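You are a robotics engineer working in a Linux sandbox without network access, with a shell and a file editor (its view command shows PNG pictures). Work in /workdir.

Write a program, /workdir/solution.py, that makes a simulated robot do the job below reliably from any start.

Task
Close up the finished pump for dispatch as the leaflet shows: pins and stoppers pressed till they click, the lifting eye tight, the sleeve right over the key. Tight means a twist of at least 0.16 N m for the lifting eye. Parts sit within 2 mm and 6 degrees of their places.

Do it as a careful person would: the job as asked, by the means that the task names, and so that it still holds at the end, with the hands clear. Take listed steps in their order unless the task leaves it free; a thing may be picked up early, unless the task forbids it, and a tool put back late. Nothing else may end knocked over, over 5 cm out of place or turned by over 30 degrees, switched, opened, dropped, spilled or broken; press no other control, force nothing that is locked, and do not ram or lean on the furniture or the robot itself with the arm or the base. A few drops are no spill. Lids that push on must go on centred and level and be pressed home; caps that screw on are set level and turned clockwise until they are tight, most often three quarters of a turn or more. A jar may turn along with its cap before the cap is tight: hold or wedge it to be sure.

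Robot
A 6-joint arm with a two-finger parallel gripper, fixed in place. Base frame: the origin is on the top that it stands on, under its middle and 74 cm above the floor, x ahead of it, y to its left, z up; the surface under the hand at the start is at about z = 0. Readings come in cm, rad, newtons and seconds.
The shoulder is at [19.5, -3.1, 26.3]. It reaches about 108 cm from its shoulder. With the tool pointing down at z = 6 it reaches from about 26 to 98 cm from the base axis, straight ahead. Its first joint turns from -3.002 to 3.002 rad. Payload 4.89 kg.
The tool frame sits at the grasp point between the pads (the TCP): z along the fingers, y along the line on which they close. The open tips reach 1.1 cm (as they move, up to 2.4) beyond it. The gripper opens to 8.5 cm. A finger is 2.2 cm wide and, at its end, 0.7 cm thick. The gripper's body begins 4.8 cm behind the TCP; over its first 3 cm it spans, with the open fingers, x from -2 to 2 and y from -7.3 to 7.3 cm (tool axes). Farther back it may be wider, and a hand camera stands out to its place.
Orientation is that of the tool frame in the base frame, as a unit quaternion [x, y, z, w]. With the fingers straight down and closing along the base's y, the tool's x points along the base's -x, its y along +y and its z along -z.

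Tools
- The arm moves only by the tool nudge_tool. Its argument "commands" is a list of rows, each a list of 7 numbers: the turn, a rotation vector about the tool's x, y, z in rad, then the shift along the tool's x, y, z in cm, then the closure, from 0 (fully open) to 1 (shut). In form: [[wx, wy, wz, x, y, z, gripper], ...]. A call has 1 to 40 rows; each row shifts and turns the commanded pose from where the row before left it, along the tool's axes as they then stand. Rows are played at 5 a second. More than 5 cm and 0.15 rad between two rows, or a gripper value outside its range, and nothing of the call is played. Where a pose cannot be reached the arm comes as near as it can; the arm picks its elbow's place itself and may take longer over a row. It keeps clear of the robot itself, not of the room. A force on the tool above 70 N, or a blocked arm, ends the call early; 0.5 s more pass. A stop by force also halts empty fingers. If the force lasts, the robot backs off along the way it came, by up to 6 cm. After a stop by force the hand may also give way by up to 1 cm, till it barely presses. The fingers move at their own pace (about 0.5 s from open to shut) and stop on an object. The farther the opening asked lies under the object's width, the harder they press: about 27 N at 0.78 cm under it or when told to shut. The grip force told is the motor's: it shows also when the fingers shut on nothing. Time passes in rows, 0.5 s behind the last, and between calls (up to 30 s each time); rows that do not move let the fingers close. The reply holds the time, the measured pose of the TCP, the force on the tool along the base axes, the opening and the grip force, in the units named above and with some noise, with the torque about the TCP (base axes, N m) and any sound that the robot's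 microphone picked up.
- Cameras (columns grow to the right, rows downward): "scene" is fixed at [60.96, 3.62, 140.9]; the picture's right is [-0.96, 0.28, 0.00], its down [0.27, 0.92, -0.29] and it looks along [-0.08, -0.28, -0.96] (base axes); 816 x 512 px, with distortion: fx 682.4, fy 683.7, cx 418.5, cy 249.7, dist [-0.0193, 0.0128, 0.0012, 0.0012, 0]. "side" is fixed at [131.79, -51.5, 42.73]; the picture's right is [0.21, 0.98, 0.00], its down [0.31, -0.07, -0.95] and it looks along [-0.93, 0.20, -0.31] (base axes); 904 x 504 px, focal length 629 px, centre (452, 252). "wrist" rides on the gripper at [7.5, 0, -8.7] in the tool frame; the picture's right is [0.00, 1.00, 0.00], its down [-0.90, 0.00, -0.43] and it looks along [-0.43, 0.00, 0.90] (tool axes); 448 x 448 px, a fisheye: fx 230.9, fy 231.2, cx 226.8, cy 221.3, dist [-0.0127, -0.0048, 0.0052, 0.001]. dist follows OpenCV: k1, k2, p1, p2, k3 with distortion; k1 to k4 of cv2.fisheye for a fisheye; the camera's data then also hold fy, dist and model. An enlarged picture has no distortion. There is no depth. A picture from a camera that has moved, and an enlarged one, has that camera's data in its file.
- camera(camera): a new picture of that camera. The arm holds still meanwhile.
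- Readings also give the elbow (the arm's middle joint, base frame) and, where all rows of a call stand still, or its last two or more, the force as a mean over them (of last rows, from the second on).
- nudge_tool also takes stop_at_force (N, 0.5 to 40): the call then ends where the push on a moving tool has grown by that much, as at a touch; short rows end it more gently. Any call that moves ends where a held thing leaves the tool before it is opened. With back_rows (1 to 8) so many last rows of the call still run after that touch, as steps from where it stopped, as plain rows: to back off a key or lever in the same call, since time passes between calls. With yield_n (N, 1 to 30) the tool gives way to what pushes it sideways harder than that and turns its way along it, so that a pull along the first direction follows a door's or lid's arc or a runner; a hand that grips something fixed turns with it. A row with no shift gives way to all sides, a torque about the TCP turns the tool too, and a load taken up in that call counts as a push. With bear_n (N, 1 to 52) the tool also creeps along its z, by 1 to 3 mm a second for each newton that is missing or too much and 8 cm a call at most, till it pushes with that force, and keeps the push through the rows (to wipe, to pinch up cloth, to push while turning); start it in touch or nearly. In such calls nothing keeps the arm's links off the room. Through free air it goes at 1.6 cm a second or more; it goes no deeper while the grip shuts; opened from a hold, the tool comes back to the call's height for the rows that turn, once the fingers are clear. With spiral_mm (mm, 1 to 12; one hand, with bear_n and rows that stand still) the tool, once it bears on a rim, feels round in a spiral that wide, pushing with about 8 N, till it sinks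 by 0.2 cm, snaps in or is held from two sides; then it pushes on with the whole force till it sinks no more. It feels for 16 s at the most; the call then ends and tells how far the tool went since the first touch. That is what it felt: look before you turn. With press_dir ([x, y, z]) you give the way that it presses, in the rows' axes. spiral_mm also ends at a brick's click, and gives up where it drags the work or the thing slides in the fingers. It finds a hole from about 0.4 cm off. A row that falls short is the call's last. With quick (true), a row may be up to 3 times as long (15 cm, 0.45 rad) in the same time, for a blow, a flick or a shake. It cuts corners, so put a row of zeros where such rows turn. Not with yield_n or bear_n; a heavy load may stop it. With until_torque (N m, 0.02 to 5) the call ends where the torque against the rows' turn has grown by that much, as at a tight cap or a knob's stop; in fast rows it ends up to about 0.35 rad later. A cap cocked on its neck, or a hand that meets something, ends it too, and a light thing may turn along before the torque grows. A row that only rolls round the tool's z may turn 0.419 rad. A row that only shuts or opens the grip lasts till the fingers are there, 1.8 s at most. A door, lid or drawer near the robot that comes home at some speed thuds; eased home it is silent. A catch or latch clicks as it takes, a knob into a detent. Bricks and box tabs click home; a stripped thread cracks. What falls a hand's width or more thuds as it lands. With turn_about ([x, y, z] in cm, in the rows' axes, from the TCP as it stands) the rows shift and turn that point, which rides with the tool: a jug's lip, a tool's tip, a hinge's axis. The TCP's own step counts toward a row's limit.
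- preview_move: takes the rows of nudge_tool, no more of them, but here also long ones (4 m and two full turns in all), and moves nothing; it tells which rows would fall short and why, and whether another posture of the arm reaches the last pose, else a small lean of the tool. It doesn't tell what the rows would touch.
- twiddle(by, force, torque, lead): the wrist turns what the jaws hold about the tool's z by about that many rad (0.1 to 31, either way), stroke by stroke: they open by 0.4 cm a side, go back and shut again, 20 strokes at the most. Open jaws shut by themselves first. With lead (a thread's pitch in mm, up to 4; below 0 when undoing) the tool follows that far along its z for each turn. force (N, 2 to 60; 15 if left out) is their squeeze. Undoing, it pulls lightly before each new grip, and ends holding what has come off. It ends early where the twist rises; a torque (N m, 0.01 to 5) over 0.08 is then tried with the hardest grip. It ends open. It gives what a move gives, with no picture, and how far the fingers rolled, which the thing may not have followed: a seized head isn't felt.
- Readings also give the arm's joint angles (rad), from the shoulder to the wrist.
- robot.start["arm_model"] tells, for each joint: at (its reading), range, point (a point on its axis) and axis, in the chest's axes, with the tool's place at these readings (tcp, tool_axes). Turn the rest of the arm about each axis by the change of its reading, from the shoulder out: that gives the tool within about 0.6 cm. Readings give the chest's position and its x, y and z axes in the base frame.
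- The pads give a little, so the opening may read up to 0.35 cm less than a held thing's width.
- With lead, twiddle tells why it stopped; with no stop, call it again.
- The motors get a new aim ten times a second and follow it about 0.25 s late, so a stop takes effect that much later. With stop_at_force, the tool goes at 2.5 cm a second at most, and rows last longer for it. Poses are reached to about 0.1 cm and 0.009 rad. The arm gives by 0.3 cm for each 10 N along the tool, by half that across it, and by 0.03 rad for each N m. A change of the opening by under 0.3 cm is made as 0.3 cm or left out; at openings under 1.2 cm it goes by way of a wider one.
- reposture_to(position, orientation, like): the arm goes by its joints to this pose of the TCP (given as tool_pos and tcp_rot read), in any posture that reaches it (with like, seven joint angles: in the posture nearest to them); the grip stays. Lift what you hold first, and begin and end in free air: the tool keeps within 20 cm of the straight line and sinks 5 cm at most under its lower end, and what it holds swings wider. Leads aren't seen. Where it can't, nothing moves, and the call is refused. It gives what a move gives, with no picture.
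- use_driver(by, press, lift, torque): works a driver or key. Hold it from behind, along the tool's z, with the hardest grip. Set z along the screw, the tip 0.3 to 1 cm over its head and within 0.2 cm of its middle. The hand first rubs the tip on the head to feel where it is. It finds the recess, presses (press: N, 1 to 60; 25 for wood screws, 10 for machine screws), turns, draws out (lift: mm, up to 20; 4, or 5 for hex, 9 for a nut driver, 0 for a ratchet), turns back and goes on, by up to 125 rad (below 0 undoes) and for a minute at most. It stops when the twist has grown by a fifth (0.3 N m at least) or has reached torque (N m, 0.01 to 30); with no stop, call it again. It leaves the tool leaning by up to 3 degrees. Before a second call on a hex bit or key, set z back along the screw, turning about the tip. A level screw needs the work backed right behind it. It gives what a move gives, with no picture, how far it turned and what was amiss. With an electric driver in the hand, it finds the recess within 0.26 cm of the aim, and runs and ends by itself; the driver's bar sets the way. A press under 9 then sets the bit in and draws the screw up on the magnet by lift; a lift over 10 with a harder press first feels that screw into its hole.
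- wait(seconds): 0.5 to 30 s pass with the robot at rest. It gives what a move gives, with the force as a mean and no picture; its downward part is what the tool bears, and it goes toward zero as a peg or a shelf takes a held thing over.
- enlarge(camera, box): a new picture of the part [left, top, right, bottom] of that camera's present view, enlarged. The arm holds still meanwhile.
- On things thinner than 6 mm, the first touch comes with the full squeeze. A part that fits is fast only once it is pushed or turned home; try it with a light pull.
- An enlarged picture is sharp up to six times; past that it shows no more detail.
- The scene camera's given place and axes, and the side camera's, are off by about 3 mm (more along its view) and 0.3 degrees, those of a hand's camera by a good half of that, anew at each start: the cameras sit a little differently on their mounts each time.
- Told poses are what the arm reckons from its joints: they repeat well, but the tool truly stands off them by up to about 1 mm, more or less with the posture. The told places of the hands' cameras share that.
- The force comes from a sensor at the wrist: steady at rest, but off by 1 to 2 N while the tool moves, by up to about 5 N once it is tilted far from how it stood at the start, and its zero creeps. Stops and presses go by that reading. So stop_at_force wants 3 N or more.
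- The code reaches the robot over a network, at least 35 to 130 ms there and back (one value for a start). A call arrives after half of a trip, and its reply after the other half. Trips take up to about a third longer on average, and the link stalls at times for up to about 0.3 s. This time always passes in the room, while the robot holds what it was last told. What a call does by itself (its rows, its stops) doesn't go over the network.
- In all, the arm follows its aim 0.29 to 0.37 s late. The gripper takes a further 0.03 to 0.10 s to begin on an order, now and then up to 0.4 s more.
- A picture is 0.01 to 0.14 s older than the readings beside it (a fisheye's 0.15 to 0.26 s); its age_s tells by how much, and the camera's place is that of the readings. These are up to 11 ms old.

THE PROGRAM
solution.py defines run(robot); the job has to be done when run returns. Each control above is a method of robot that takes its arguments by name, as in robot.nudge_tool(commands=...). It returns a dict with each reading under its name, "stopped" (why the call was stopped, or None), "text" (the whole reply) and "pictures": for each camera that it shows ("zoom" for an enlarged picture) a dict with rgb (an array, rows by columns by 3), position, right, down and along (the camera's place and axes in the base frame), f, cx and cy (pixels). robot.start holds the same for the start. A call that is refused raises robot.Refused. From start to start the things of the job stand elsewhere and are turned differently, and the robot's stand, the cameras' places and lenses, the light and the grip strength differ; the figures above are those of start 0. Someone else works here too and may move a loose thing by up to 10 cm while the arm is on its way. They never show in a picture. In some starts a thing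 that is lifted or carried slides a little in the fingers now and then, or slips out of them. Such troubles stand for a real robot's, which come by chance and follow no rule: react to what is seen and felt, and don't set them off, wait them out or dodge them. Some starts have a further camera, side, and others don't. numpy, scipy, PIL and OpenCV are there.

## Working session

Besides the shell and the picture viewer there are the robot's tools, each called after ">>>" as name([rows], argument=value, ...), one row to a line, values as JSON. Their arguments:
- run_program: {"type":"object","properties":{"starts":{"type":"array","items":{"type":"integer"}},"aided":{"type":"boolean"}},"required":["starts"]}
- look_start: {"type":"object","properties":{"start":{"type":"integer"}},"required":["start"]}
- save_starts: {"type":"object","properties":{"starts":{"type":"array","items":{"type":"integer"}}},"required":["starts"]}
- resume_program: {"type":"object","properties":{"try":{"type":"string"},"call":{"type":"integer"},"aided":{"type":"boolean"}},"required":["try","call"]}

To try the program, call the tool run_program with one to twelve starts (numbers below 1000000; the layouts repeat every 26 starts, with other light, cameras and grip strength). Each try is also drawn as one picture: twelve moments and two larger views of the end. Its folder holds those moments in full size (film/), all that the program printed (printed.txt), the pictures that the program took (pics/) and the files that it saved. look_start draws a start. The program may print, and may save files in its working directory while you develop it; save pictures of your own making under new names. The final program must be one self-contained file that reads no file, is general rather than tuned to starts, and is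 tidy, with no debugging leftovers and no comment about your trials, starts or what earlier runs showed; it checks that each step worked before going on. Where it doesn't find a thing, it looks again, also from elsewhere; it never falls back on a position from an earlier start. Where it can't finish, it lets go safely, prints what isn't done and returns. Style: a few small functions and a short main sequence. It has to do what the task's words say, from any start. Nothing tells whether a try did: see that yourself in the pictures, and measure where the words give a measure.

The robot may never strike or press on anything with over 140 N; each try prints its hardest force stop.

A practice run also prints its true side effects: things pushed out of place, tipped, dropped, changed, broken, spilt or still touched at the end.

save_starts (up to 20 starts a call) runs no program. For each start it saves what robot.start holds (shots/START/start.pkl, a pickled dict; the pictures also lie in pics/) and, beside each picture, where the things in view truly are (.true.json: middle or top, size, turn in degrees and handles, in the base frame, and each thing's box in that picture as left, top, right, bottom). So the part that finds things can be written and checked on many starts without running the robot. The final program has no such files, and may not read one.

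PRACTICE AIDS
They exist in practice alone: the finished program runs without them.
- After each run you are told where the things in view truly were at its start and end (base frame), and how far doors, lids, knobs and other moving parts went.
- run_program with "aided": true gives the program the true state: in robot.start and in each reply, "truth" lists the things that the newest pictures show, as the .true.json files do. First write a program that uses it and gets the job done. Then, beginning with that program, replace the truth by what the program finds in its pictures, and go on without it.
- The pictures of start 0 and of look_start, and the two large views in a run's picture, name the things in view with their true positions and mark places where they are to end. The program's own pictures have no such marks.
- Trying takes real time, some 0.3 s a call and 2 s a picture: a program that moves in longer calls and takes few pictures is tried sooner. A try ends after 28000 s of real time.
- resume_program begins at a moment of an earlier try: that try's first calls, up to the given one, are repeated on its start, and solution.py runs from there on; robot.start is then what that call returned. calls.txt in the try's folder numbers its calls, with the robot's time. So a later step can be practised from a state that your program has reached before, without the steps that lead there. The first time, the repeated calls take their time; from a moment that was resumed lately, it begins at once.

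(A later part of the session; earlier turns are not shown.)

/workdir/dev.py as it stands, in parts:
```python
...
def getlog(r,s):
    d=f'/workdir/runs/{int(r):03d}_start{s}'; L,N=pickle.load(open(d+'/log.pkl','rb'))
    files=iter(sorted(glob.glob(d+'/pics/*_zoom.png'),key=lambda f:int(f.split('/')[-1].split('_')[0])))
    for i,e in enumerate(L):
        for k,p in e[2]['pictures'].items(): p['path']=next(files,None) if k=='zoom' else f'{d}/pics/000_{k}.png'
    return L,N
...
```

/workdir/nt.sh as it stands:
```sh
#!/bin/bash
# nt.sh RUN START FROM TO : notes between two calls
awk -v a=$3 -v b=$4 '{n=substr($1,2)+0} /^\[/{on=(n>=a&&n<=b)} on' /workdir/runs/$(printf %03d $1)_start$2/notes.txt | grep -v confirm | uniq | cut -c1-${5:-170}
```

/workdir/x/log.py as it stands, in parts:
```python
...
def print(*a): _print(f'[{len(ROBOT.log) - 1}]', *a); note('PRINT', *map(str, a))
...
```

>>> run_program(starts=[48,49,50,51,62,63,64,66,67,72])

```text
start 48: the program ran to its end; ended at 1337 s after 549 calls; force stops 0; side effects: none; picture: runs/030_start48/film.png
truly, at the start (base frame, cm): large port seal middle [59.2, -23.3, 1.7], turned 4.0 degrees; large port cover middle [30.2, -11.6, 1.5], turned -85.0 degrees; small port seal middle [65.6, -22.9, 1.7], turned 4.0 degrees; small port cover middle [34.6, -23.1, 1.5], turned -149.0 degrees; shaft key middle [70.6, -22.5, 1.9], turned 4.0 degrees; shaft sleeve middle [35.9, 0.3, 2.5], turned 96.0 degrees; push pin middle [89.4, -25.6, 0.7], turned -140.0 degrees; push pin middle [86.6, -21.5, 1.9], turned 0.0 degrees; push pin middle [96.7, -24.1, 0.7], turned -44.0 degrees; push pin middle [82.8, -17.5, 1.9], turned 0.0 degrees; push pin middle [86.6, -17.5, 1.9], turned 0.0 degrees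; push pin middle [91.4, -9.9, 0.7], turned 28.0 degrees; dust stopper middle [74.5, 7.3, 1.1], turned 177.0 degrees; dust stopper middle [81.8, -12.5, 1.1], turned -71.0 degrees; lifting eye middle [103.4, -17.9, 0.9], turned -178.0 degrees; leaflet middle [55.2, 23.7, 13.3], turned -9.0 degrees
truly, at the end (base frame, cm): large port seal middle [67.3, -9.5, 12.9], turned -116.0 degrees; large port cover middle [67.2, -9.5, 13.9], turned 180.0 degrees; small port seal middle [55.2, -9.4, 12.9], turned 26.0 degrees; small port cover middle [55.2, -9.5, 13.9], turned -179.0 degrees; shaft key middle [46.8, -9.5, 7.8], turned 0.0 degrees; shaft sleeve middle [46.9, -9.5, 6.1], turned 0.0 degrees; push pin middle [55.2, -6.6, 13.5], turned 15.0 degrees; push pin middle [69.0, -13.0, 13.5], turned -90.0 degrees; push pin middle [55.2, -12.4, 13.5], turned -80.0 degrees; push pin middle [65.4, -13.0, 13.5], turned 45.0 degrees; push pin middle [65.4, -6.0, 13.5], turned 30.0 degrees; push pin middle [69.0, -6.0, 13.5], turned 29.0 degrees; dust stopper middle [73.6, -11.6, 13.4], turned 90.0 degrees; dust stopper middle [73.6, -7.4, 13.4], turned 63.0 degrees; lifting eye middle [60.8, -9.5, 14.7], turned -164.0 degrees
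[364] eye: the fingers missed the eye
[549] The pump is closed up.
calls 550 cpu 221

start 49: the program ran to its end; ended at 1778 s after 658 calls; force stops 0; side effects: none; picture: runs/030_start49/film.png
truly, at the start (base frame, cm): large port seal middle [57.4, -4.7, 1.7], turned 9.0 degrees; large port cover middle [27.2, -1.3, 1.5], turned -28.0 degrees; small port seal middle [63.7, -3.7, 1.7], turned 9.0 degrees; small port cover middle [38.9, 3.0, 1.5], turned 11.0 degrees; shaft key middle [68.7, -2.9, 1.9], turned 9.0 degrees; shaft sleeve middle [26.9, 11.0, 2.5], turned 155.0 degrees; push pin middle [87.8, -6.4, 0.7], turned -113.0 degrees; push pin middle [93.0, -6.7, 0.7], turned -59.0 degrees; push pin middle [90.4, -1.5, 1.9], turned 0.0 degrees; push pin middle [82.7, 19.3, 0.7], turned -72.0 degrees; push pin middle [78.3, 10.7, 0.7], turned 5.0 degrees; push pin middle [100.6, 12.6, 0.7], turned 173.0 degrees; dust stopper middle [75.8, -1.9, 1.1], turned -92.0 degrees; dust stopper middle [77.8, 19.3, 1.1], turned -18.0 degrees; lifting eye middle [100.4, 6.3, 0.9], turned -92.0 degrees; leaflet middle [53.1, 32.0, 13.3], turned -6.0 degrees
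truly, at the end (base frame, cm): large port seal middle [67.2, 10.5, 12.9], turned -118.0 degrees; large port cover middle [67.2, 10.5, 13.9], turned 0.0 degrees; small port seal middle [55.2, 10.5, 12.9], turned 57.0 degrees; small port cover middle [55.2, 10.5, 13.9], turned 0.0 degrees; shaft key middle [46.8, 10.5, 7.8], turned 1.0 degrees; shaft sleeve middle [46.9, 10.5, 6.1], turned 0.0 degrees; push pin middle [69.0, 7.0, 13.5], turned -74.0 degrees; push pin middle [65.4, 14.0, 13.5], turned 165.0 degrees; push pin middle [65.4, 7.0, 13.5], turned 45.0 degrees; push pin middle [69.0, 14.0, 13.5], turned 120.0 degrees; push pin middle [55.2, 13.4, 13.5], turned 80.0 degrees; push pin middle [55.2, 7.6, 13.5], turned -77.0 degrees; dust stopper middle [73.6, 8.4, 13.4], turned -137.0 degrees; dust stopper middle [73.6, 12.6, 13.4], turned -33.0 degrees; lifting eye middle [60.8, 10.5, 14.7], turned -171.0 degrees; low stacking crate middle [11.0, 51.0, 5.5], turned 1.0 degrees
[359] pin: the fingers missed the pin
[478] eye: the fingers missed the eye
[658] The pump is closed up.
calls 659 cpu 512

start 50: the program ran to its end; ended at 1209 s after 500 calls; force stops 0; side effects: none; picture: runs/030_start50/film.png
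truly, at the start (base frame, cm): large port seal middle [37.4, 24.8, 1.7], turned 45.0 degrees; large port cover middle [13.0, 18.5, 1.5], turned 30.0 degrees; small port seal middle [42.0, 29.3, 1.7], turned 45.0 degrees; small port cover middle [15.1, 41.4, 1.5], turned 140.0 degrees; shaft key middle [45.5, 32.8, 1.9], turned 45.0 degrees; shaft sleeve middle [6.5, 28.9, 2.5], turned 166.0 degrees; push pin middle [51.3, 42.2, 0.7], turned -53.0 degrees; push pin middle [48.3, 59.1, 0.7], turned -131.0 degrees; push pin middle [65.0, 49.0, 0.7], turned -39.0 degrees; push pin middle [49.4, 53.4, 0.7], turned -93.0 degrees; push pin middle [56.8, 65.6, 0.7], turned 162.0 degrees; push pin middle [54.3, 61.9, 0.7], turned -144.0 degrees; dust stopper middle [45.5, 65.2, 1.1], turned -135.0 degrees; dust stopper middle [49.0, 71.7, 1.1], turned -141.0 degrees; lifting eye middle [67.3, 64.5, 0.9], turned 130.0 degrees; leaflet middle [5.5, 57.5, 13.3], turned 51.0 degrees
truly, at the end (base frame, cm): large port seal middle [36.6, 44.4, 12.9], turned 89.0 degrees; large port cover middle [36.6, 44.3, 13.9], turned 45.0 degrees; small port seal middle [28.1, 35.9, 12.9], turned 102.0 degrees; small port cover middle [28.1, 35.9, 13.9], turned -134.0 degrees; shaft key middle [22.1, 29.9, 7.8], turned 46.0 degrees; shaft sleeve middle [22.2, 30.0, 6.1], turned 45.0 degrees; push pin middle [30.1, 33.8, 13.5], turned -29.0 degrees; push pin middle [40.3, 43.1, 13.5], turned -14.0 degrees; push pin middle [37.8, 40.6, 13.5], turned -31.0 degrees; push pin middle [26.0, 37.9, 13.5], turned 62.0 degrees; push pin middle [35.4, 48.1, 13.5], turned 15.0 degrees; push pin middle [32.8, 45.5, 13.5], turned 46.0 degrees; dust stopper middle [42.6, 47.4, 13.4], turned -104.0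 degrees; dust stopper middle [39.6, 50.3, 13.4], turned -172.0 degrees; lifting eye middle [32.0, 39.8, 14.7], turned -135.0 degrees
[500] The pump is closed up.
calls 501 cpu 173

start 51: the program ran to its end; ended at 1463 s after 620 calls; force stops 0; side effects: none; picture: runs/030_start51/film.png
truly, at the start (base frame, cm): large port seal middle [44.0, 41.4, 1.7], turned 44.0 degrees; large port cover middle [19.9, 33.0, 1.5], turned 142.0 degrees; small port seal middle [48.7, 45.8, 1.7], turned 44.0 degrees; small port cover middle [28.8, 21.8, 1.5], turned -40.0 degrees; shaft key middle [52.3, 49.2, 1.9], turned 44.0 degrees; shaft sleeve middle [12.5, 44.1, 2.5], turned -90.0 degrees; push pin middle [63.7, 54.5, 0.7], turned 166.0 degrees; push pin middle [69.2, 76.0, 0.7], turned -111.0 degrees; push pin middle [64.8, 78.7, 0.7], turned 110.0 degrees; push pin middle [48.9, 69.5, 0.7], turned -27.0 degrees; push pin middle [53.1, 66.9, 0.7], turned 154.0 degrees; push pin middle [59.4, 72.0, 0.7], turned 65.0 degrees; dust stopper middle [44.0, 76.8, 1.1], turned -109.0 degrees; dust stopper middle [54.9, 79.0, 1.1], turned -45.0 degrees; lifting eye middle [66.3, 83.5, 0.9], turned -155.0 degrees
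truly, at the end (base frame, cm): large port seal middle [40.1, 55.0, 12.9], turned 85.0 degrees; large port cover middle [40.1, 54.9, 13.9], turned 45.0 degrees; small port seal middle [31.7, 46.5, 12.9], turned 100.0 degrees; small port cover middle [31.6, 46.5, 13.9], turned 45.0 degrees; shaft key middle [25.7, 40.5, 7.8], turned 46.0 degrees; shaft sleeve middle [25.8, 40.6, 6.1], turned 45.0 degrees; push pin middle [41.3, 51.2, 13.5], turned -30.0 degrees; push pin middle [29.6, 48.5, 13.5], turned 109.0 degrees; push pin middle [33.7, 44.4, 13.5], turned 12.0 degrees; push pin middle [36.4, 56.1, 13.5], turned -150.0 degrees; push pin middle [38.9, 58.7, 13.5], turned -163.0 degrees; push pin middle [43.9, 53.7, 13.5], turned -31.0 degrees; dust stopper middle [46.1, 58.0, 13.4], turned -79.0 degrees; dust stopper middle [43.1, 60.9, 13.4], turned -61.0 degrees; lifting eye middle [35.6, 50.4, 14.7], turned -90.0 degrees; low stacking crate middle [-28.3, 43.8, 5.5], turned 46.0 degrees
[52] large seal: the large seal slipped out of the fingers
[344] pin: the fingers missed the pin
[620] The pump is closed up.
calls 621 cpu 265

start 62: the program ran to its end; ended at 2383 s after 786 calls; force stops 0; side effects: dp pin on the floor; picture: runs/030_start62/film.png
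truly, at the start (base frame, cm): large port seal middle [46.8, -12.9, 1.7], turned 6.0 degrees; large port cover middle [21.1, -2.2, 1.5], turned -97.0 degrees; small port seal middle [53.1, -12.3, 1.7], turned 6.0 degrees; small port cover middle [31.6, -12.4, 1.5], turned 22.0 degrees; shaft key middle [58.1, -11.8, 1.9], turned 6.0 degrees; shaft sleeve middle [32.5, 4.7, 2.5], turned -54.0 degrees; push pin middle [67.4, -14.5, 0.7], turned -135.0 degrees; push pin middle [72.7, -8.3, 0.7], turned 176.0 degrees; push pin middle [72.9, -17.5, 0.7], turned 160.0 degrees; push pin middle [81.7, 1.3, 0.7], turned -146.0 degrees; push pin middle [66.9, -8.7, 0.7], turned 170.0 degrees; push pin middle [85.4, -7.5, 1.9], turned 0.0 degrees; dust stopper middle [78.9, 7.5, 1.1], turned 5.0 degrees; dust stopper middle [83.1, 10.2, 1.1], turned -34.0 degrees; lifting eye middle [89.2, -16.0, 0.9], turned -177.0 degrees; finished pump middle [55.0, 0.5, 6.6], turned 0.0 degrees
truly, at the end (base frame, cm): large port seal middle [62.2, 0.4, 12.9], turned -116.0 degrees; large port cover middle [62.2, 0.5, 13.9], turned 180.0 degrees; small port seal middle [50.2, 0.4, 12.9], turned 39.0 degrees; small port cover middle [50.2, 0.5, 13.9], turned 0.0 degrees; shaft key middle [58.0, -11.8, 1.9], turned 5.0 degrees; shaft sleeve middle [32.5, 4.7, 2.5], turned -54.0 degrees; push pin middle [129.1, -91.0, -73.3], turned 171.0 degrees; push pin middle [64.0, 4.0, 13.5], turned 144.0 degrees; push pin middle [64.0, -3.0, 13.5], turned 15.0 degrees; push pin middle [60.4, 4.0, 13.5], turned 16.0 degrees; push pin middle [50.2, -2.4, 13.5], turned -106.0 degrees; push pin middle [60.4, -3.0, 13.5], turned 45.0 degrees; dust stopper middle [78.9, 7.5, 1.1], turned 5.0 degrees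; dust stopper middle [83.1, 10.2, 1.1], turned -34.0 degrees; lifting eye middle [89.2, -16.0, 0.9], turned -177.0 degrees
[233] pin: the fingers missed the pin
[269] pin: the pin does not lie well in the fingers
[437] pin: the pin is not where it was
[785] pin: there is none to be found
[786] Not fitted: pin, stopper, stopper, eye, key, sleeve
calls 787 cpu 1256

start 63: the program ran to its end; ended at 822 s after 437 calls; force stops 0; side effects: none; picture: runs/030_start63/film.png
truly, at the start (base frame, cm): large port seal middle [47.6, -46.0, 1.7], turned 127.0 degrees; large port cover middle [63.3, -75.7, 1.5], turned 158.0 degrees; small port seal middle [43.7, -40.9, 1.7], turned 127.0 degrees; small port cover middle [61.0, -57.5, 1.5], turned 90.0 degrees; shaft key middle [40.7, -36.9, 1.9], turned 127.0 degrees; shaft sleeve middle [50.7, -63.7, 2.5], turned 59.0 degrees; push pin middle [36.2, -33.3, 0.7], turned -62.0 degrees; push pin middle [34.3, -26.6, 0.7], turned 83.0 degrees; push pin middle [17.8, -11.5, 0.7], turned 148.0 degrees; push pin middle [24.5, -28.1, 1.9], turned 135.0 degrees; push pin middle [9.2, -34.2, 0.7], turned 134.0 degrees; push pin middle [16.1, -28.7, 0.7], turned 56.0 degrees; dust stopper middle [17.5, -35.0, 1.1], turned -22.0 degrees; dust stopper middle [7.8, -39.7, 1.1], turned 88.0 degrees; lifting eye middle [24.3, -14.3, 0.9], turned -6.0 degrees; seal rest middle [44.4, -41.9, 0.7], turned 127.0 degrees
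truly, at the end (base frame, cm): large port seal middle [29.9, -44.8, 12.9], turned 133.0 degrees; large port cover middle [29.9, -44.8, 13.9], turned 135.0 degrees; small port seal middle [38.4, -53.3, 12.9], turned -20.0 degrees; small port cover middle [38.4, -53.3, 13.9], turned -45.0 degrees; shaft key middle [40.7, -36.9, 1.9], turned 127.0 degrees; shaft sleeve middle [50.7, -63.7, 2.5], turned 59.0 degrees; push pin middle [36.2, -33.3, 0.7], turned -62.0 degrees; push pin middle [28.7, -48.5, 13.5], turned -166.0 degrees; push pin middle [17.8, -11.5, 0.7], turned 148.0 degrees; push pin middle [33.7, -43.6, 13.5], turned 105.0 degrees; push pin middle [9.2, -34.2, 0.7], turned 134.0 degrees; push pin middle [16.1, -28.7, 0.7], turned 56.0 degrees; dust stopper middle [17.5, -35.0, 1.1], turned -22.0 degrees; dust stopper middle [7.8, -39.7, 1.1], turned 88.0 degrees; lifting eye middle [24.3, -14.3, 0.9], turned -6.0 degrees
[166] pin: the arm was stopped: out of reach
[184] pin: the arm was stopped: out of reach
[202] pin: the arm was stopped: out of reach
[220] pin: the arm was stopped: out of reach
[238] pin: the arm was stopped: out of reach
[256] pin: the arm was stopped: out of reach
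[274] pin: the arm was stopped: out of reach
[292] pin: the arm was stopped: out of reach
[310] pin: the arm was stopped: out of reach
[328] pin: the arm was stopped: out of reach
[346] pin: the arm was stopped: out of reach
[364] pin: the arm was stopped: out of reach
[382] pin: the arm was stopped: out of reach
[400] pin: the arm was stopped: out of reach
[418] pin: the arm was stopped: out of reach
[436] pin: the arm was stopped: out of reach
[437] Not fitted: pin, pin, pin, pin, stopper, stopper, eye, key, sleeve
calls 438 cpu 186

start 64: the program ran to its end; ended at 1040 s after 474 calls; force stops 0; side effects: none; picture: runs/030_start64/film.png
truly, at the start (base frame, cm): large port seal middle [66.6, 1.7, 1.7], turned -174.0 degrees; large port cover middle [95.0, -1.4, 1.5], turned -136.0 degrees; small port seal middle [60.2, 1.1, 1.7], turned -174.0 degrees; small port cover middle [83.1, -7.1, 1.5], turned 25.0 degrees; shaft key middle [55.2, 0.6, 1.9], turned -174.0 degrees; shaft sleeve middle [84.0, -20.1, 2.5], turned 47.0 degrees; push pin middle [48.4, 1.1, 0.7], turned 119.0 degrees; push pin middle [43.9, 1.1, 0.7], turned -45.0 degrees; push pin middle [37.2, 6.9, 0.7], turned 135.0 degrees; push pin middle [39.1, -10.6, 0.7], turned -57.0 degrees; push pin middle [33.4, -2.5, 1.9], turned -180.0 degrees; push pin middle [31.2, -16.1, 0.7], turned 54.0 degrees; dust stopper middle [38.6, -19.5, 1.1], turned 47.0 degrees; dust stopper middle [33.9, -8.1, 1.1], turned -129.0 degrees; lifting eye middle [25.8, -0.5, 3.6], turned -90.0 degrees; leaflet middle [60.2, -45.7, 13.3], turned 160.0 degrees
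truly, at the end (base frame, cm): large port seal middle [52.8, -10.5, 12.9], turned 177.0 degrees; large port cover middle [52.8, -10.5, 13.9], turned 180.0 degrees; small port seal middle [64.8, -10.5, 12.9], turned -155.0 degrees; small port cover middle [64.8, -10.5, 13.9], turned 0.0 degrees; shaft key middle [73.2, -10.5, 7.8], turned -180.0 degrees; shaft sleeve middle [73.1, -10.5, 6.1], turned -180.0 degrees; push pin middle [54.6, -14.0, 13.5], turned -59.0 degrees; push pin middle [64.8, -13.4, 13.5], turned -73.0 degrees; push pin middle [51.0, -7.0, 13.5], turned -105.0 degrees; push pin middle [64.8, -7.6, 13.5], turned 134.0 degrees; push pin middle [54.6, -7.0, 13.5], turned 165.0 degrees; push pin middle [51.0, -14.0, 13.5], turned -121.0 degrees; dust stopper middle [46.4, -8.4, 13.4], turned 93.0 degrees; dust stopper middle [46.4, -12.6, 13.4], turned -131.0 degrees; lifting eye middle [59.2, -10.5, 14.7], turned -112.0 degrees
[474] The pump is closed up.
calls 475 cpu 101

start 66: the program ran to its end; ended at 1497 s after 588 calls; force stops 0; side effects: none; picture: runs/030_start66/film.png
truly, at the start (base frame, cm): large port seal middle [55.5, -24.5, 1.7], turned 13.0 degrees; large port cover middle [26.8, -18.0, 1.5], turned -89.0 degrees; small port seal middle [61.7, -23.1, 1.7], turned 13.0 degrees; small port cover middle [38.7, -15.2, 1.5], turned -174.0 degrees; shaft key middle [66.6, -22.0, 1.9], turned 13.0 degrees; shaft sleeve middle [27.9, -2.5, 2.5], turned 96.0 degrees; push pin middle [82.8, -21.5, 1.9], turned 0.0 degrees; push pin middle [88.5, -26.3, 0.7], turned 100.0 degrees; push pin middle [105.1, -11.7, 0.7], turned -22.0 degrees; push pin middle [77.1, -21.2, 0.7], turned -28.0 degrees;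 push pin middle [84.5, -8.0, 0.7], turned 88.0 degrees; push pin middle [94.7, -6.5, 0.7], turned -120.0 degrees; dust stopper middle [66.9, 0.0, 1.1], turned -139.0 degrees; dust stopper middle [87.2, 6.0, 1.1], turned -36.0 degrees; lifting eye middle [99.0, -17.6, 0.9], turned 0.0 degrees; leaflet middle [56.2, 17.3, 13.3], turned -7.0 degrees
truly, at the end (base frame, cm): large port seal middle [67.2, -9.5, 12.9], turned -2.0 degrees; large port cover middle [67.2, -9.5, 13.9], turned 180.0 degrees; small port seal middle [55.3, -9.5, 12.9], turned 28.0 degrees; small port cover middle [55.2, -9.5, 13.9], turned 180.0 degrees; shaft key middle [46.8, -9.5, 7.8], turned 1.0 degrees; shaft sleeve middle [46.9, -9.5, 6.1], turned 0.0 degrees; push pin middle [65.4, -13.0, 13.5], turned 60.0 degrees; push pin middle [55.2, -12.4, 13.5], turned -74.0 degrees; push pin middle [55.2, -6.6, 13.5], turned 17.0 degrees; push pin middle [65.4, -6.0, 13.5], turned 134.0 degrees; push pin middle [69.0, -6.0, 13.5], turned 30.0 degrees; push pin middle [69.0, -13.0, 13.5], turned -91.0 degrees; dust stopper middle [73.6, -7.4, 13.4], turned -109.0 degrees; dust stopper middle [73.6, -11.6, 13.4], turned -53.0 degrees; lifting eye middle [60.8, -9.5, 14.7], turned -179.0 degrees
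[221] pin: the fingers missed the pin
[368] eye: the fingers missed the eye
[392] eye: the fingers missed the eye
[415] eye: the fingers missed the eye
[588] The pump is closed up.
calls 589 cpu 258

start 67: the program ran to its end; ended at 1329 s after 540 calls; force stops 0; side effects: none; picture: runs/030_start67/film.png
truly, at the start (base frame, cm): large port seal middle [61.1, -22.6, 1.7], turned -11.0 degrees; large port cover middle [29.5, -24.1, 1.5], turned -143.0 degrees; small port seal middle [67.4, -23.9, 1.7], turned -11.0 degrees; small port cover middle [35.5, 1.1, 1.5], turned 31.0 degrees; shaft key middle [72.3, -24.8, 1.9], turned -11.0 degrees; shaft sleeve middle [24.9, -7.3, 2.5], turned 165.0 degrees; push pin middle [84.1, -26.8, 0.7], turned -31.0 degrees; push pin middle [90.1, -24.3, 0.7], turned 79.0 degrees; push pin middle [93.4, -28.4, 0.7], turned -82.0 degrees; push pin middle [78.3, -15.5, 0.7], turned 170.0 degrees; push pin middle [85.6, -11.8, 0.7], turned 155.0 degrees; push pin middle [98.8, -12.3, 0.7], turned 16.0 degrees; dust stopper middle [84.0, -4.5, 1.1], turned 45.0 degrees; dust stopper middle [88.7, -2.3, 1.1], turned -1.0 degrees; lifting eye middle [100.1, -27.8, 0.9], turned 66.0 degrees
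truly, at the end (base frame, cm): large port seal middle [67.1, -9.5, 12.9], turned -132.0 degrees; large port cover middle [67.2, -9.5, 13.9], turned 180.0 degrees; small port seal middle [55.2, -9.5, 12.9], turned 25.0 degrees; small port cover middle [55.2, -9.5, 13.9], turned 0.0 degrees; shaft key middle [46.8, -9.5, 7.8], turned 1.0 degrees; shaft sleeve middle [46.9, -9.5, 6.1], turned 0.0 degrees; push pin middle [65.4, -6.0, 13.5], turned 134.0 degrees; push pin middle [55.2, -6.6, 13.5], turned 90.0 degrees; push pin middle [65.4, -13.0, 13.5], turned -90.0 degrees; push pin middle [55.2, -12.4, 13.5], turned -15.0 degrees; push pin middle [69.0, -13.0, 13.5], turned -88.0 degrees; push pin middle [69.0, -6.0, 13.5], turned 151.0 degrees; dust stopper middle [73.6, -11.6, 13.4], turned 91.0 degrees; dust stopper middle [73.6, -7.4, 13.4], turned -1.0 degrees; lifting eye middle [60.8, -9.5, 14.7], turned 166.0 degrees
[57] large seal: the large seal slipped out of the fingers
[540] The pump is closed up.
calls 541 cpu 225

start 72: the program ran to its end; ended at 1381 s after 553 calls; force stops 0; side effects: none; picture: runs/030_start72/film.png
truly, at the start (base frame, cm): large port seal middle [66.6, 0.4, 1.7], turned 178.0 degrees; large port cover middle [90.7, -0.6, 1.5], turned 91.0 degrees; small port seal middle [60.2, 0.7, 1.7], turned 178.0 degrees; small port cover middle [79.9, -2.7, 1.5], turned -175.0 degrees; shaft key middle [55.2, 0.8, 1.9], turned 178.0 degrees; shaft sleeve middle [91.0, -14.8, 2.5], turned 170.0 degrees; push pin middle [40.5, 6.1, 0.7], turned 165.0 degrees; push pin middle [48.8, 5.6, 0.7], turned 26.0 degrees; push pin middle [32.8, 6.9, 0.7], turned 154.0 degrees; push pin middle [39.0, -10.5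, 0.7], turned 127.0 degrees; push pin middle [43.1, -1.9, 0.7], turned 106.0 degrees; push pin middle [33.0, -16.2, 0.7], turned -38.0 degrees; dust stopper middle [42.9, -24.6, 1.1], turned -142.0 degrees; dust stopper middle [36.3, -23.4, 1.1], turned -172.0 degrees; lifting eye middle [25.6, -6.9, 0.9], turned 76.0 degrees; leaflet middle [65.6, -45.2, 13.3], turned 175.0 degrees
truly, at the end (base frame, cm): large port seal middle [52.8, -10.6, 12.9], turned 88.0 degrees; large port cover middle [52.8, -10.5, 13.9], turned -180.0 degrees; small port seal middle [64.8, -10.6, 12.9], turned 27.0 degrees; small port cover middle [64.8, -10.5, 13.9], turned -180.0 degrees; shaft key middle [73.2, -10.5, 7.8], turned -179.0 degrees; shaft sleeve middle [73.1, -10.5, 6.1], turned -180.0 degrees; push pin middle [54.6, -14.0, 13.5], turned -59.0 degrees; push pin middle [51.0, -14.0, 13.5], turned -135.0 degrees; push pin middle [54.6, -7.0, 13.5], turned -48.0 degrees; push pin middle [64.8, -13.4, 13.5], turned -45.0 degrees; push pin middle [64.8, -7.6, 13.5], turned -28.0 degrees; push pin middle [51.0, -7.0, 13.5], turned -1.0 degrees; dust stopper middle [46.4, -8.4, 13.4], turned -155.0 degrees; dust stopper middle [46.4, -12.6, 13.4], turned -141.0 degrees; lifting eye middle [59.2, -10.5, 14.7], turned -167.0 degrees
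[85] large cover: the fingers missed the large cover
[553] The pump is closed up.
calls 554 cpu 227
```

```bash
cd /workdir; ./nt.sh 30 62 215 300 210 | grep -vE "rank|leads|SCAN|SURVEY" | head -40; echo; ./nt.sh 30 63 155 190 160 | grep -vE "rank|leads|SCAN|SURVEY"; cat > b_.py <<'E'
from dev import *
L,N=getlog(30,63)
for i in (165,166,184,202): print(L[i][2]['text'][:700]); print()
E
python b_.py; for x in "48 355 364" "49 468 478" "66 358 440"; do set -- $x; echo == $1; ./nt.sh 30 $1 $2 $3 200 | grep -E "PLAN|hover|gripped|PRINT|locate"; done
```

```text
[219] press -0.01 [0.4 0.5 1.8] True True 0.0
[224] examine pin 0.89 0.88 [0.89 0.53 0.53 0.26] [-0.01 -0.01 -0.01] [-0.  0.  0.]
[224] examine pin 0.89 0.9 [0.89 0.53 0.53 0.26] [-0.01 -0.01 -0.01] [-0.  0.  0.]
[224] STATE 5 pin 462
[224] PLAN pin 2.97 True [ 72.82 -17.49   0.7 ] width 1.4 tilts [30. 60.]
[227] hover pin 0.49 [ 0.08 -0.03  0.  ]  0.48 1.0
[231] gripped 0.6 0.1 1.4 [ 0.04 -0.03 -0.06] True
[233] PRINT pin: the fingers missed the pin
[237] examine pin 0.1 0.18 [ 0.1  -0.02 -0.04 -0.11] [-0.21  0.25 -0.02] [-0.   -0.01 -0.01]
[237] examine pin 0.1 0.01 [ 0.1  -0.02 -0.04 -0.11] [-0.21  0.25 -0.02] [-0.   -0.01 -0.01]
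[253] free 0.39 [ 88.79 -15.31   2.17] plain [0.64 0.18]
[253] locate eye 0.64 [ 89.21 -16.12   0.98] [-0.02  0.98 -0.21]
[259] free 0.63 [ 68.17 -12.24   0.68] plain [0.6 0.6]
[259] locate pin 0.6 [ 68.2  -12.25   0.71] [-0.45 -0.89  0.  ]
[259] PLAN pin 2.79 True [ 68.2  -12.25   0.71] width 1.4 tilts [38. 52.]
[262] hover pin 0.6 [-0.09 -0.05 -0.  ]  0.6 0.73
[266] gripped 1.36 22.7 1.4 [-0.06 -0.02  0.06] True
[269] hand pin 0.22 [-0.18  0.05 -0.01] [-0.    0.01  0.  ] SLID 0.27 [-0.88  0.05 -0.65] [-0.   -0.02  0.  ] 23.3
[269] PRINT pin: the pin does not lie well in the fingers
[280] free 0.66 [ 73.32 -15.33   0.69] plain [0.63 0.63]
[280] locate pin 0.63 [ 73.34 -15.31   0.7 ] [ 0.04 -1.    0.  ]
[284] examine pin 0.08 0.15 [ 0.08 -0.03 -0.1  -0.13] [-0.24  0.18 -0.2 ] [-0.    0.02 -0.  ]
[284] examine pin 0.08 0.01 [ 0.08 -0.03 -0.1  -0.13] [-0.24  0.18 -0.2 ] [-0.    0.02 -0.  ]

[159] press 0.04 [0.2 0.8 1.2] True True 0.0
[164] examine pin 0.81 0.83 [0.81 0.48 0.4  0.21] [-0.03  0.02 -0.01] [-0.01 -0.   -0.  ]
[164] examine pin 0.81 0.8 [0.81 0.48 0.4  0.21] [-0.03  0.02 -0.01] [-0.01 -0.   -0.  ]
[164] STATE 6 pin 83
[164] PLAN pin 7.03 True [  9.25 -34.18   0.7 ] width 1.4 tilts [30. 60.]
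[166] PRINT pin: the arm was stopped: out of reach
[170] examine pin 0.08 0.29 [0.03 0.08 0.06 0.08] [ 0.07 -0.7   0.48] [-0.01 -0.01 -0.  ]
[170] examine pin 0.08 -0.13 [0.03 0.08 0.06 0.08] [ 0.07 -0.7   0.48] [-0.01 -0.01 -0.  ]
[182] PLAN pin 7.08 True [  9.26 -34.17   0.7 ] width 1.4 tilts [30. 60.]
[184] PRINT pin: the arm was stopped: out of reach
[188] examine pin 0.11 0.3 [-0.01  0.11  0.06  0.07] [ 0.05 -0.72  0.56] [-0.01 -0.01  0.  ]
[188] examine pin 0.11 -0.09 [-0.01  0.11  0.06  0.07] [ 0.05 -0.72  0.56] [-0.01 -0.01  0.  ]
t: 358.5
tool_pos: [28.68, -48.53, 20.9]
tcp_rot: [0.966, 0.26, -0.002, 0.001]
ft_force: [0.3, -0.5, 0.2]
mean force: [0.32, -0.26, -0.01]
torque: [0.08, 0.1, 0.0]
gripper_width: 2.28
gripper_force: 0.1
joint angles: [-1.384, 0.232, 0.0, 1.953, 2.19, 1.576, 1.232]
elbow: [8.5, -9.52, 67.69]
joints allow a turn about the tool's z of: [1.745, -4.189]
chest position: [0.01, -0.02, 26.3]
chest axes: [[1.0, 0.0, 0.0], [0.0, 1.0, 0.0], [0.0, 0.0, 1.0]]

t: 361.7
tool_pos: [12.19, -32.24, 9.56]
tcp_rot: [0.896, 0.362, -0.237, 0.098]
ft_force: [-0.6, 0.5, 0.8]
torque: [0.0, -0.08, 0.09]
gripper_width: 2.28
gripper_force: 0.0
joint angles: [-1.515, 0.351, 0.0, 2.775, 3.487, 1.951, 0.789]
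elbow: [7.49, -14.5, 66.19]
out of reach, approached as far as the arm can: row 12 (row 12: the arm would meet the robot's body; short by 0.7 cm and 0.017 rad)
joints allow a turn about the tool's z of: [2.269, -3.84]
chest position: [0.01, -0.02, 26.3]
chest axes: [[1.0, 0.0, 0.0], [0.0, 1.0, 0.0], [0.0, 0.0, 1.0]]

t: 391.9
tool_pos: [13.95, -29.76, 13.93]
tcp_rot: [0.895, 0.364, -0.239, 0.099]
ft_force: [-0.9, 0.4, 0.9]
torque: [0.01, -0.13, 0.13]
gripper_width: 2.28
gripper_force: 0.2
joint angles: [-1.429, 0.031, 0.0, 2.784, 3.147, 1.986, 0.869]
elbow: [6.91, -1.19, 68.81]
out of reach, approached as far as the arm can: row 29 (row 29: the arm would meet the robot's body; short by 1.6 cm and 0.0 rad)
joints allow a turn about the tool's z of: [0.0, -3.84]
chest position: [0.01, -0.02, 26.3]
chest axes: [[1.0, 0.0, 0.0], [0.0, 1.0, 0.0], [0.0, 0.0, 1.0]]

t: 421.4
tool_pos: [14.1, -29.4, 14.23]
tcp_rot: [0.895, 0.366, -0.238, 0.096]
ft_force: [0.0, 0.8, 0.7]
torque: [-0.04, -0.01, 0.11]
gripper_width: 2.28
gripper_force: 0.1
joint angles: [-1.422, 0.0, 0.0, 2.782, 3.101, 1.986, 0.876]
elbow: [6.71, 0.09, 68.79]
out of reach, approached as far as the arm can: row 29 (row 29: the arm would meet the robot's body; short by 2.1 cm and 0.0 rad)
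joints allow a turn about the tool's z of: [2.094, -3.84]
chest position: [0.01, -0.02, 26.3]
chest axes: [[1.0, 0.0, 0.0], [0.0, 1.0, 0.0], [0.0, 0.0, 1.0]]

== 48
[355] PLAN eye 10.16 False [103.44 -18.18   0.95] width 5.3 tilts [30. 30.]
[358] hover eye 0.73 [ 0.01  0.1  -0.  ]  0.73 1.0
[362] gripped 4.56 0.0 5.3 [0.16 0.03 0.1 ] True
[364] PRINT eye: the fingers missed the eye
== 49
[469] PLAN eye 4.77 True [100.34   6.52   0.95] width 3.8 tilts [15. 87.]
[472] hover eye 0.78 [ 0.14 -0.04 -0.  ]  0.78 1.0
[476] gripped 3.04 0.7 3.8 [-0.13 -0.07 -0.22] True
[478] PRINT eye: the fingers missed the eye
== 66
[359] PLAN eye 8.66 False [ 99.06 -17.46   0.95] width 5.3 tilts [15. 15.]
[362] hover eye 0.71 [-0.08  0.02 -0.  ]  0.71 1.0
[366] gripped 4.75 5.9 5.3 [-0.14  0.   -0.37] True
[368] PRINT eye: the fingers missed the eye
[383] locate eye 0.64 [ 99.26 -17.83   0.96] [ 0.01 -0.98 -0.21]
[383] PLAN eye 13.09 False [ 99.26 -17.83   0.96] width 5.3 tilts [30. 30.]
[386] hover eye 0.68 [-0.01 -0.02 -0.  ]  0.69 1.0
[390] gripped 4.51 0.5 5.3 [ 0.02  0.05 -0.04] True
[392] PRINT eye: the fingers missed the eye
[407] locate eye 0.59 [ 99.7  -17.48   0.97] [-0.27 -0.94 -0.21]
[407] PLAN eye 9.54 False [ 99.7  -17.48   0.97] width 3.8 tilts [38. 38.]
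[410] hover eye 0.62 [-0.04  0.03 -0.  ]  0.62 1.0
[413] gripped 4.68 0.0 3.8 [ 0.32  0.03 -1.05] False
[415] PRINT eye: the fingers missed the eye
[430] locate eye 0.61 [ 99.74 -17.47   0.97] [-0.28 -0.94 -0.21]
[430] PLAN eye 10.78 False [ 99.74 -17.47   0.97] width 5.3 tilts [15. 15.]
[433] hover eye 0.65 [-0.   -0.03  0.  ]  0.65 1.0
[437] gripped 4.99 18.9 5.3 [ 0.03 -0.01 -0.01] True
```

```bash
cd /workdir && for d in runs/02[3-9]_start* runs/03*_start*; do awk -v d=${d#runs/} '/PLAN eye/{if(s)print s; s=d" "$0; sub(/\[[0-9]+\] PLAN eye/,"",s)} /PLAN/&&!/eye/{if(s)print s; s=""} s&&/gripped/{$1=$2="";s=s" G"$0} s&&/hand eye/{s=s" h"$4} s&&/PRINT/{$1=$2=$3="";s=s" !!"substr($0,1,30)} END{if(s)print s}' $d/notes.txt; done 2>/dev/null | sed 's/  */ /g' | cut -c1-170
```

```text
024_start0 6.97 False [21.95 -1.72 0.96] width 5.3 tilts [38. 38.] G 6.15 0.1 5.3 [ 0.2 0.06 -0.62] False !! the fingers missed the eye
024_start0 8.96 False [21.95 -1.72 0.96] width 5.3 tilts [38. 38.] G 6.15 0.0 5.3 [-0.19 -0.05 -0.67] False !! the fingers missed the eye
024_start0 9.03 False [21.95 -1.72 0.96] width 3.8 tilts [45. 45.] G 3.57 15.7 3.8 [ 0.05 -0.03 -0.09] True
024_start0 2.52 True [ 61.84 -51.23 0.96] width 3.8 tilts [38. 64.] G 3.75 21.2 3.8 [0.03 0.08 0.01] True h0.45
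024_start12 1.45 True [26.11 -0.49 3.55] width 3.8 tilts [30. 30.] G 3.8 41.4 3.8 [ 0.03 -0.03 0.05] True h0.58
027_start27 2.79 True [91. 4.33 0.96] width 3.8 tilts [30. 72.] G 3.81 29.4 3.8 [ 0.06 -0. -0.05] True !! test drop
027_start27 3.75 True [81.07 12.73 0.96] width 3.8 tilts [15. 87.] G 4.68 0.1 3.8 [-0.04 -0.02 -1.26] False !! the fingers missed the eye
027_start27 5.76 False [80.91 12.9 0.96] width 5.3 tilts [0. 0.] G 5.21 28.8 5.3 [ 0.01 -0.01 0.02] True
027_start27 4.24 True [44.67 -8.99 0.96] width 3.8 tilts [15. 87.] !! the eye is not where it was
027_start27 2.58 True [44.39 -8.47 0.96] width 3.8 tilts [53. 49.] G 4.28 29.4 3.8 [-0.03 -0.06 -0.05] True !! the fingers missed the eye
027_start27 4.82 True [44.97 -8.35 0.96] width 3.8 tilts [30. 72.] !! the eye is not where it was
027_start27 6.3 False [44.82 -8.33 0.96] width 5.3 tilts [15. 15.] G 4.48 0.1 5.3 [0.01 0. 0.11] True !! the fingers missed the eye
027_start27 7.33 False [45.2 -8.74 0.96] width 5.3 tilts [15. 15.] G 6.27 0.1 5.3 [ 0.11 0.02 -0.85] False !! the fingers missed the eye
027_start27 7.46 True [45.2 -8.36 0.96] width 3.8 tilts [60. 42.] G 2.97 0.2 3.8 [-0.04 0. -0.06] True !! the fingers missed the eye
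027_start27 14.1 False [46.44 -7.15 2.24] width 3.8 tilts [ 0. 47.] G 3.16 4.5 3.8 [-0.05 -0.01 -0.14] True !! the fingers missed the eye
027_start27 3.45 True [45.55 -7.18 0.96] width 3.8 tilts [45. 57.] G 3.53 16.8 3.8 [ 0. -0.02 -0.14] True !! the arm was stopped: stoppe
027_start27 7.51 True [45.32 -7.46 0.96] width 3.8 tilts [30. 72.] G 3.56 18.0 3.8 [ 0.04 0.03 -0.04] True h0.33 h0.36 h0.37 !! the eye does not go in
027_start27 9.1 False [44.43 -8.58 0.96] width 5.3 tilts [15. 15.] G 4.48 0.0 5.3 [ 0.04 -0.03 0.07] True !! the fingers missed the eye !! fitted: eye, key, sleeve
028_start34 5.55 False [ 61.18 -71.96 0.95] width 3.8 tilts [15. 15.] G 3.56 23.3 3.8 [-0.04 0.01 0.02] True
028_start34 2.19 True [ 48.42 -53.44 0.92] width 3.8 tilts [45. 57.] G 3.76 33.6 3.8 [-0.02 0.04 0.04] True h0.58
028_start35 5.62 False [ 99.85 -19.32 0.95] width 3.8 tilts [15. 15.] G 3.55 18.4 3.8 [ 0.07 -0.07 -0.04] True
028_start35 2.13 True [ 74.17 -23.43 0.95] width 3.8 tilts [53. 49.] G 3.77 27.7 3.8 [-0.01 -0.04 -0.13] True h0.63 !! no key is to be had
028_start39 5.77 False [ 75.54 -65.78 0.95] width 5.3 tilts [15. 15.] G 4.73 4.4 5.3 [-0. 0.06 -0.19] True !! the fingers missed the eye
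028_start39 7.46 False [ 75.29 -65.84 0.95] width 5.3 tilts [38. 38.]
028_start39 7.53 False [ 75.83 -66.26 0.95] width 3.8 tilts [30. 30.] G 3.55 19.1 3.8 [0.04 0.1 0. ] True
028_start39 2.67 True [ 71.05 -50.55 0.9 ] width 3.8 tilts [38. 64.] G 3.77 26.5 3.8 [-0.01 0.05 0.03] True h0.49
029_start42 5.71 False [ 99.01 -12.88 0.95] width 3.8 tilts [15. 15.] G 3.54 24.4 3.8 [-0.03 -0.03 -0.05] True
029_start42 2.23 True [72.13 -8.49 0.95] width 3.8 tilts [45. 57.] G 3.77 31.6 3.8 [-0. -0.07 -0.07] True h0.5
029_start43 5.86 False [ 68.73 -72.94 0.95] width 3.8 tilts [15. 15.]
029_start43 6.46 False [ 69.62 -73.42 0.95] width 3.8 tilts [30. 30.] G 3.57 19.6 3.8 [ 0.03 -0.02 -0.1 ] True
029_start43 2.1 True [ 26.55 -24.24 0.95] width 3.8 tilts [53. 49.] G 3.74 31.8 3.8 [-0.01 0.02 -0.03] True !! the arm was stopped: stoppe
029_start43 6.83 False [ 35.68 -24.98 0.93] width 3.8 tilts [38. 38.] G 3.57 19.6 3.8 [ 0.03 0.08 -0.09] True
029_start43 2.16 True [ 29.41 -32.88 0.99] width 3.8 tilts [53. 49.] G 3.74 32.2 3.8 [ 0.01 -0.03 -0.04] True h0.56
029_start44 5.65 False [ 45.11 -16.14 0.95] width 3.8 tilts [15. 15.] G 3.56 27.6 3.8 [-0. 0. 0.06] True
029_start44 2.2 True [ 73.9 -23.6 0.94] width 3.8 tilts [45. 57.] G 3.2 6.9 3.8 [-0.36 -0.03 -0.41] True !! the fingers missed the eye
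029_start44 2.55 True [ 74.91 -24.75 0.94] width 3.8 tilts [45. 57.] G 3.76 32.6 3.8 [-0.02 0.02 -0.05] True h0.51
029_start45 5.73 False [ 98.1 -15.92 0.94] width 3.8 tilts [15. 15.] G 3.56 22.5 3.8 [-0.01 -0.07 0. ] True
029_start45 2.23 True [86.2 -1.49 0.94] width 3.8 tilts [53. 49.] G 3.79 27.9 3.8 [-0.11 -0.03 0.06] True h0.54
029_start47 1.53 True [24.1 -8.01 3.57] width 3.8 tilts [38. 38.] G 3.8 31.1 3.8 [ 0.01 -0.03 -0.01] True h0.42
030_start48 10.16 False [103.44 -18.18 0.95] width 5.3 tilts [30. 30.] G 4.56 0.0 5.3 [0.16 0.03 0.1 ] True !! the fingers missed the eye
030_start48 8.1 False [104.08 -18.34 0.93] width 3.8 tilts [30. 30.] G 3.55 20.5 3.8 [-0.01 0.01 -0.01] True
030_start48 2.12 True [ 44.07 -19.38 0.98] width 3.8 tilts [53. 49.] G 3.77 31.7 3.8 [0. 0.05 0.08] True h0.54
030_start49 4.77 True [100.34 6.52 0.95] width 3.8 tilts [15. 87.] G 3.04 0.7 3.8 [-0.13 -0.07 -0.22] True !! the fingers missed the eye
030_start49 6.73 True [101.27 6.36 0.92] width 3.8 tilts [15. 87.] G 3.8 42.6 3.8 [-0.04 0. -0.03] True h0.62
030_start50 5.56 False [67.2 64.43 0.95] width 3.8 tilts [15. 15.] G 3.76 25.7 3.8 [ 0.07 0.03 -0.07] True
030_start50 2.21 True [47.14 60.78 0.97] width 3.8 tilts [45. 57.] G 3.76 26.2 3.8 [ 0. -0. -0.09] True h0.63
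030_start51 7.66 False [66.27 83.32 0.95] width 3.8 tilts [45. 45.] G 3.56 24.7 3.8 [ 0.01 0.02 -0.01] True
030_start51 2.69 True [50.54 71.06 0.91] width 3.8 tilts [38. 64.] G 3.77 33.7 3.8 [ 0.06 -0.06 -0.06] True h0.46
030_start64 1.43 True [26.05 -0.63 3.57] width 3.8 tilts [30. 30.] G 3.8 40.9 3.8 [-0.04 0.04 -0.06] True h0.48
030_start66 8.66 False [ 99.06 -17.46 0.95] width 5.3 tilts [15. 15.] G 4.75 5.9 5.3 [-0.14 0. -0.37] True !! the fingers missed the eye
030_start66 13.09 False [ 99.26 -17.83 0.96] width 5.3 tilts [30. 30.] G 4.51 0.5 5.3 [ 0.02 0.05 -0.04] True !! the fingers missed the eye
030_start66 9.54 False [ 99.7 -17.48 0.97] width 3.8 tilts [38. 38.] G 4.68 0.0 3.8 [ 0.32 0.03 -1.05] False !! the fingers missed the eye
030_start66 10.78 False [ 99.74 -17.47 0.97] width 5.3 tilts [15. 15.] G 4.99 18.9 5.3 [ 0.03 -0.01 -0.01] True
030_start66 2.21 True [85.96 -1.44 0.99] width 3.8 tilts [53. 49.] G 3.77 32.1 3.8 [-0.02 -0.06 -0.05] True h0.54
030_start67 6.19 False [ 99.84 -27.93 0.95] width 3.8 tilts [30. 30.] G 3.79 41.9 3.8 [-0.04 0.02 0.06] True
030_start67 2.06 True [ 49.99 -23.49 0.98] width 3.8 tilts [53. 49.] G 3.76 42.4 3.8 [ 0.02 -0.02 0. ] True h0.57
030_start72 10.3 False [25.48 -6.99 0.95] width 5.3 tilts [45. 45.] G 4.99 20.2 5.3 [ 0.03 -0.02 -0.04] True
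030_start72 2.63 True [ 56.06 -20.53 0.94] width 3.8 tilts [38. 64.] G 3.76 32.3 3.8 [-0.06 -0.01 -0.02] True h0.65
```

```bash
cd /workdir && ./nt.sh 30 62 284 445 170 | grep -vE "rank|free|examine" | head -40; ./nt.sh 30 62 0 135 150 | grep -vE "rank|free" | head -40; python vw.py 30 62 '227,262,269,259' 4 360
```

```text
[301] locate pin 0.01 [ 65.35 -15.47   0.7 ] [-0.78  0.63  0.  ]
[305] locate eye 0.53 [ 89.22 -16.12   0.95] [-0.03  0.98 -0.21]
[307] leads pin [62.32  4.52 13.6 ] 91 [(np.float64(0.22), np.float64(68.0), np.float64(15.0), np.float64(6.0))]
[311] locate pin 0.38 [68.22 15.39  6.73] [-0.04 -0.84  0.54]
[315] locate pin 0.76 [60.38 -2.98 13.61] [-0.06 -0.01  1.  ]
[319] locate pin 0.13 [67.16 14.98  6.88] [-0.44  0.67 -0.59]
[349] SCAN 30 lacks ['pin'] 647
[381] SCAN 32 lacks ['pin'] 721
[385] locate pin 0.54 [ 73.67 -17.8    0.69] [-0.96  0.27  0.  ]
[385] SURVEY 66 lacks [] 728
[385] PLAN pin 3.0 True [81.69  1.31  0.7 ] width 1.4 tilts [15. 75.]
[388] hover pin 0.67 [-0.01  0.02  0.  ]  0.67 1.0
[392] gripped 1.4 28.5 1.4 [-0.01 -0.07  0.05] True
[395] hand pin 0.76 [-0.18  0.02 -0.01] [0. 0. 0.] slid 0.65 [ 0.11  0.02 -0.49] [ 0.   -0.03 -0.01] 28.8
[395] pump [ 0.01  0.04 -0.01]
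[398] in [0.02 0.03 0.48] 0.55 [-1.6 -3.3  8.3] False False 28.4
[405] press 0.01 [0.2 1.9 2.3] True True 0.0
[410] STATE 6 pin 731
[410] PLAN pin 2.12 True [ 73.32 -15.32   0.7 ] width 1.4 tilts [15. 75.]
[413] hover pin 0.52 [-0.03  0.02 -0.  ]  0.53 0.89
[417] HEARD heard: thud
[417] gripped 1.36 23.6 1.4 [-0.04  0.01  0.01] True
[420] hand pin 0.8 [-0.12 -0.02  0.  ] [0.   0.   0.01] slid 0.8 [-0.1  -0.02 -0.04] [0.   0.01 0.01] 23.5
[420] pump [ 0.05 -0.    0.  ]
[423] in [-0.05  0.01  0.55] 0.62 [-2.8  4.2  4.9] False False 23.7
[429] press -0.02 [0.8 1.4 2. ] True True 0.0
[434] STATE 7 pin 735
[434] PLAN pin 2.4 True [ 73.67 -17.8    0.69] width 1.4 tilts [15. 75.]
[437] hover pin -0.0 [-0.24 -0.02 -0.  ]  0.03 1.0
[437] PRINT pin: the pin is not where it was
[3] leaflet 0.69 [53.82 23.6   0.  ]
[15] pump [54.98  0.46 -0.  ] [0.03 0.25 0.01]
[85] SCAN 70 lacks ['eye'] 243
[120] SCAN 35 lacks ['eye'] 429
[124] locate eye 0.49 [ 89.2  -16.16   0.96] [-0.    0.98 -0.21]
[124] SURVEY 109 lacks [] 448
[124] STATE 0 large seal 448
[124] PLAN large seal 1.15 True [ 46.73 -12.9    1.64] width 4.8 tilts [0. 0.]
[127] hover large seal 0.94 [-0.1   0.02 -0.  ]  0.95 1.0
[130] gripped 3.32 2.3 4.8 [ 0.01 -0.01  0.02] True
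[133] hand large seal 0.71 [-0.    0.01  0.  ] [0. 0. 0.] slid 0.72 [-0.22  0.    0.31] [ 0.   -0.04  0.01] 1.6
[133] pump [ 0.05  0.   -0.02]
```

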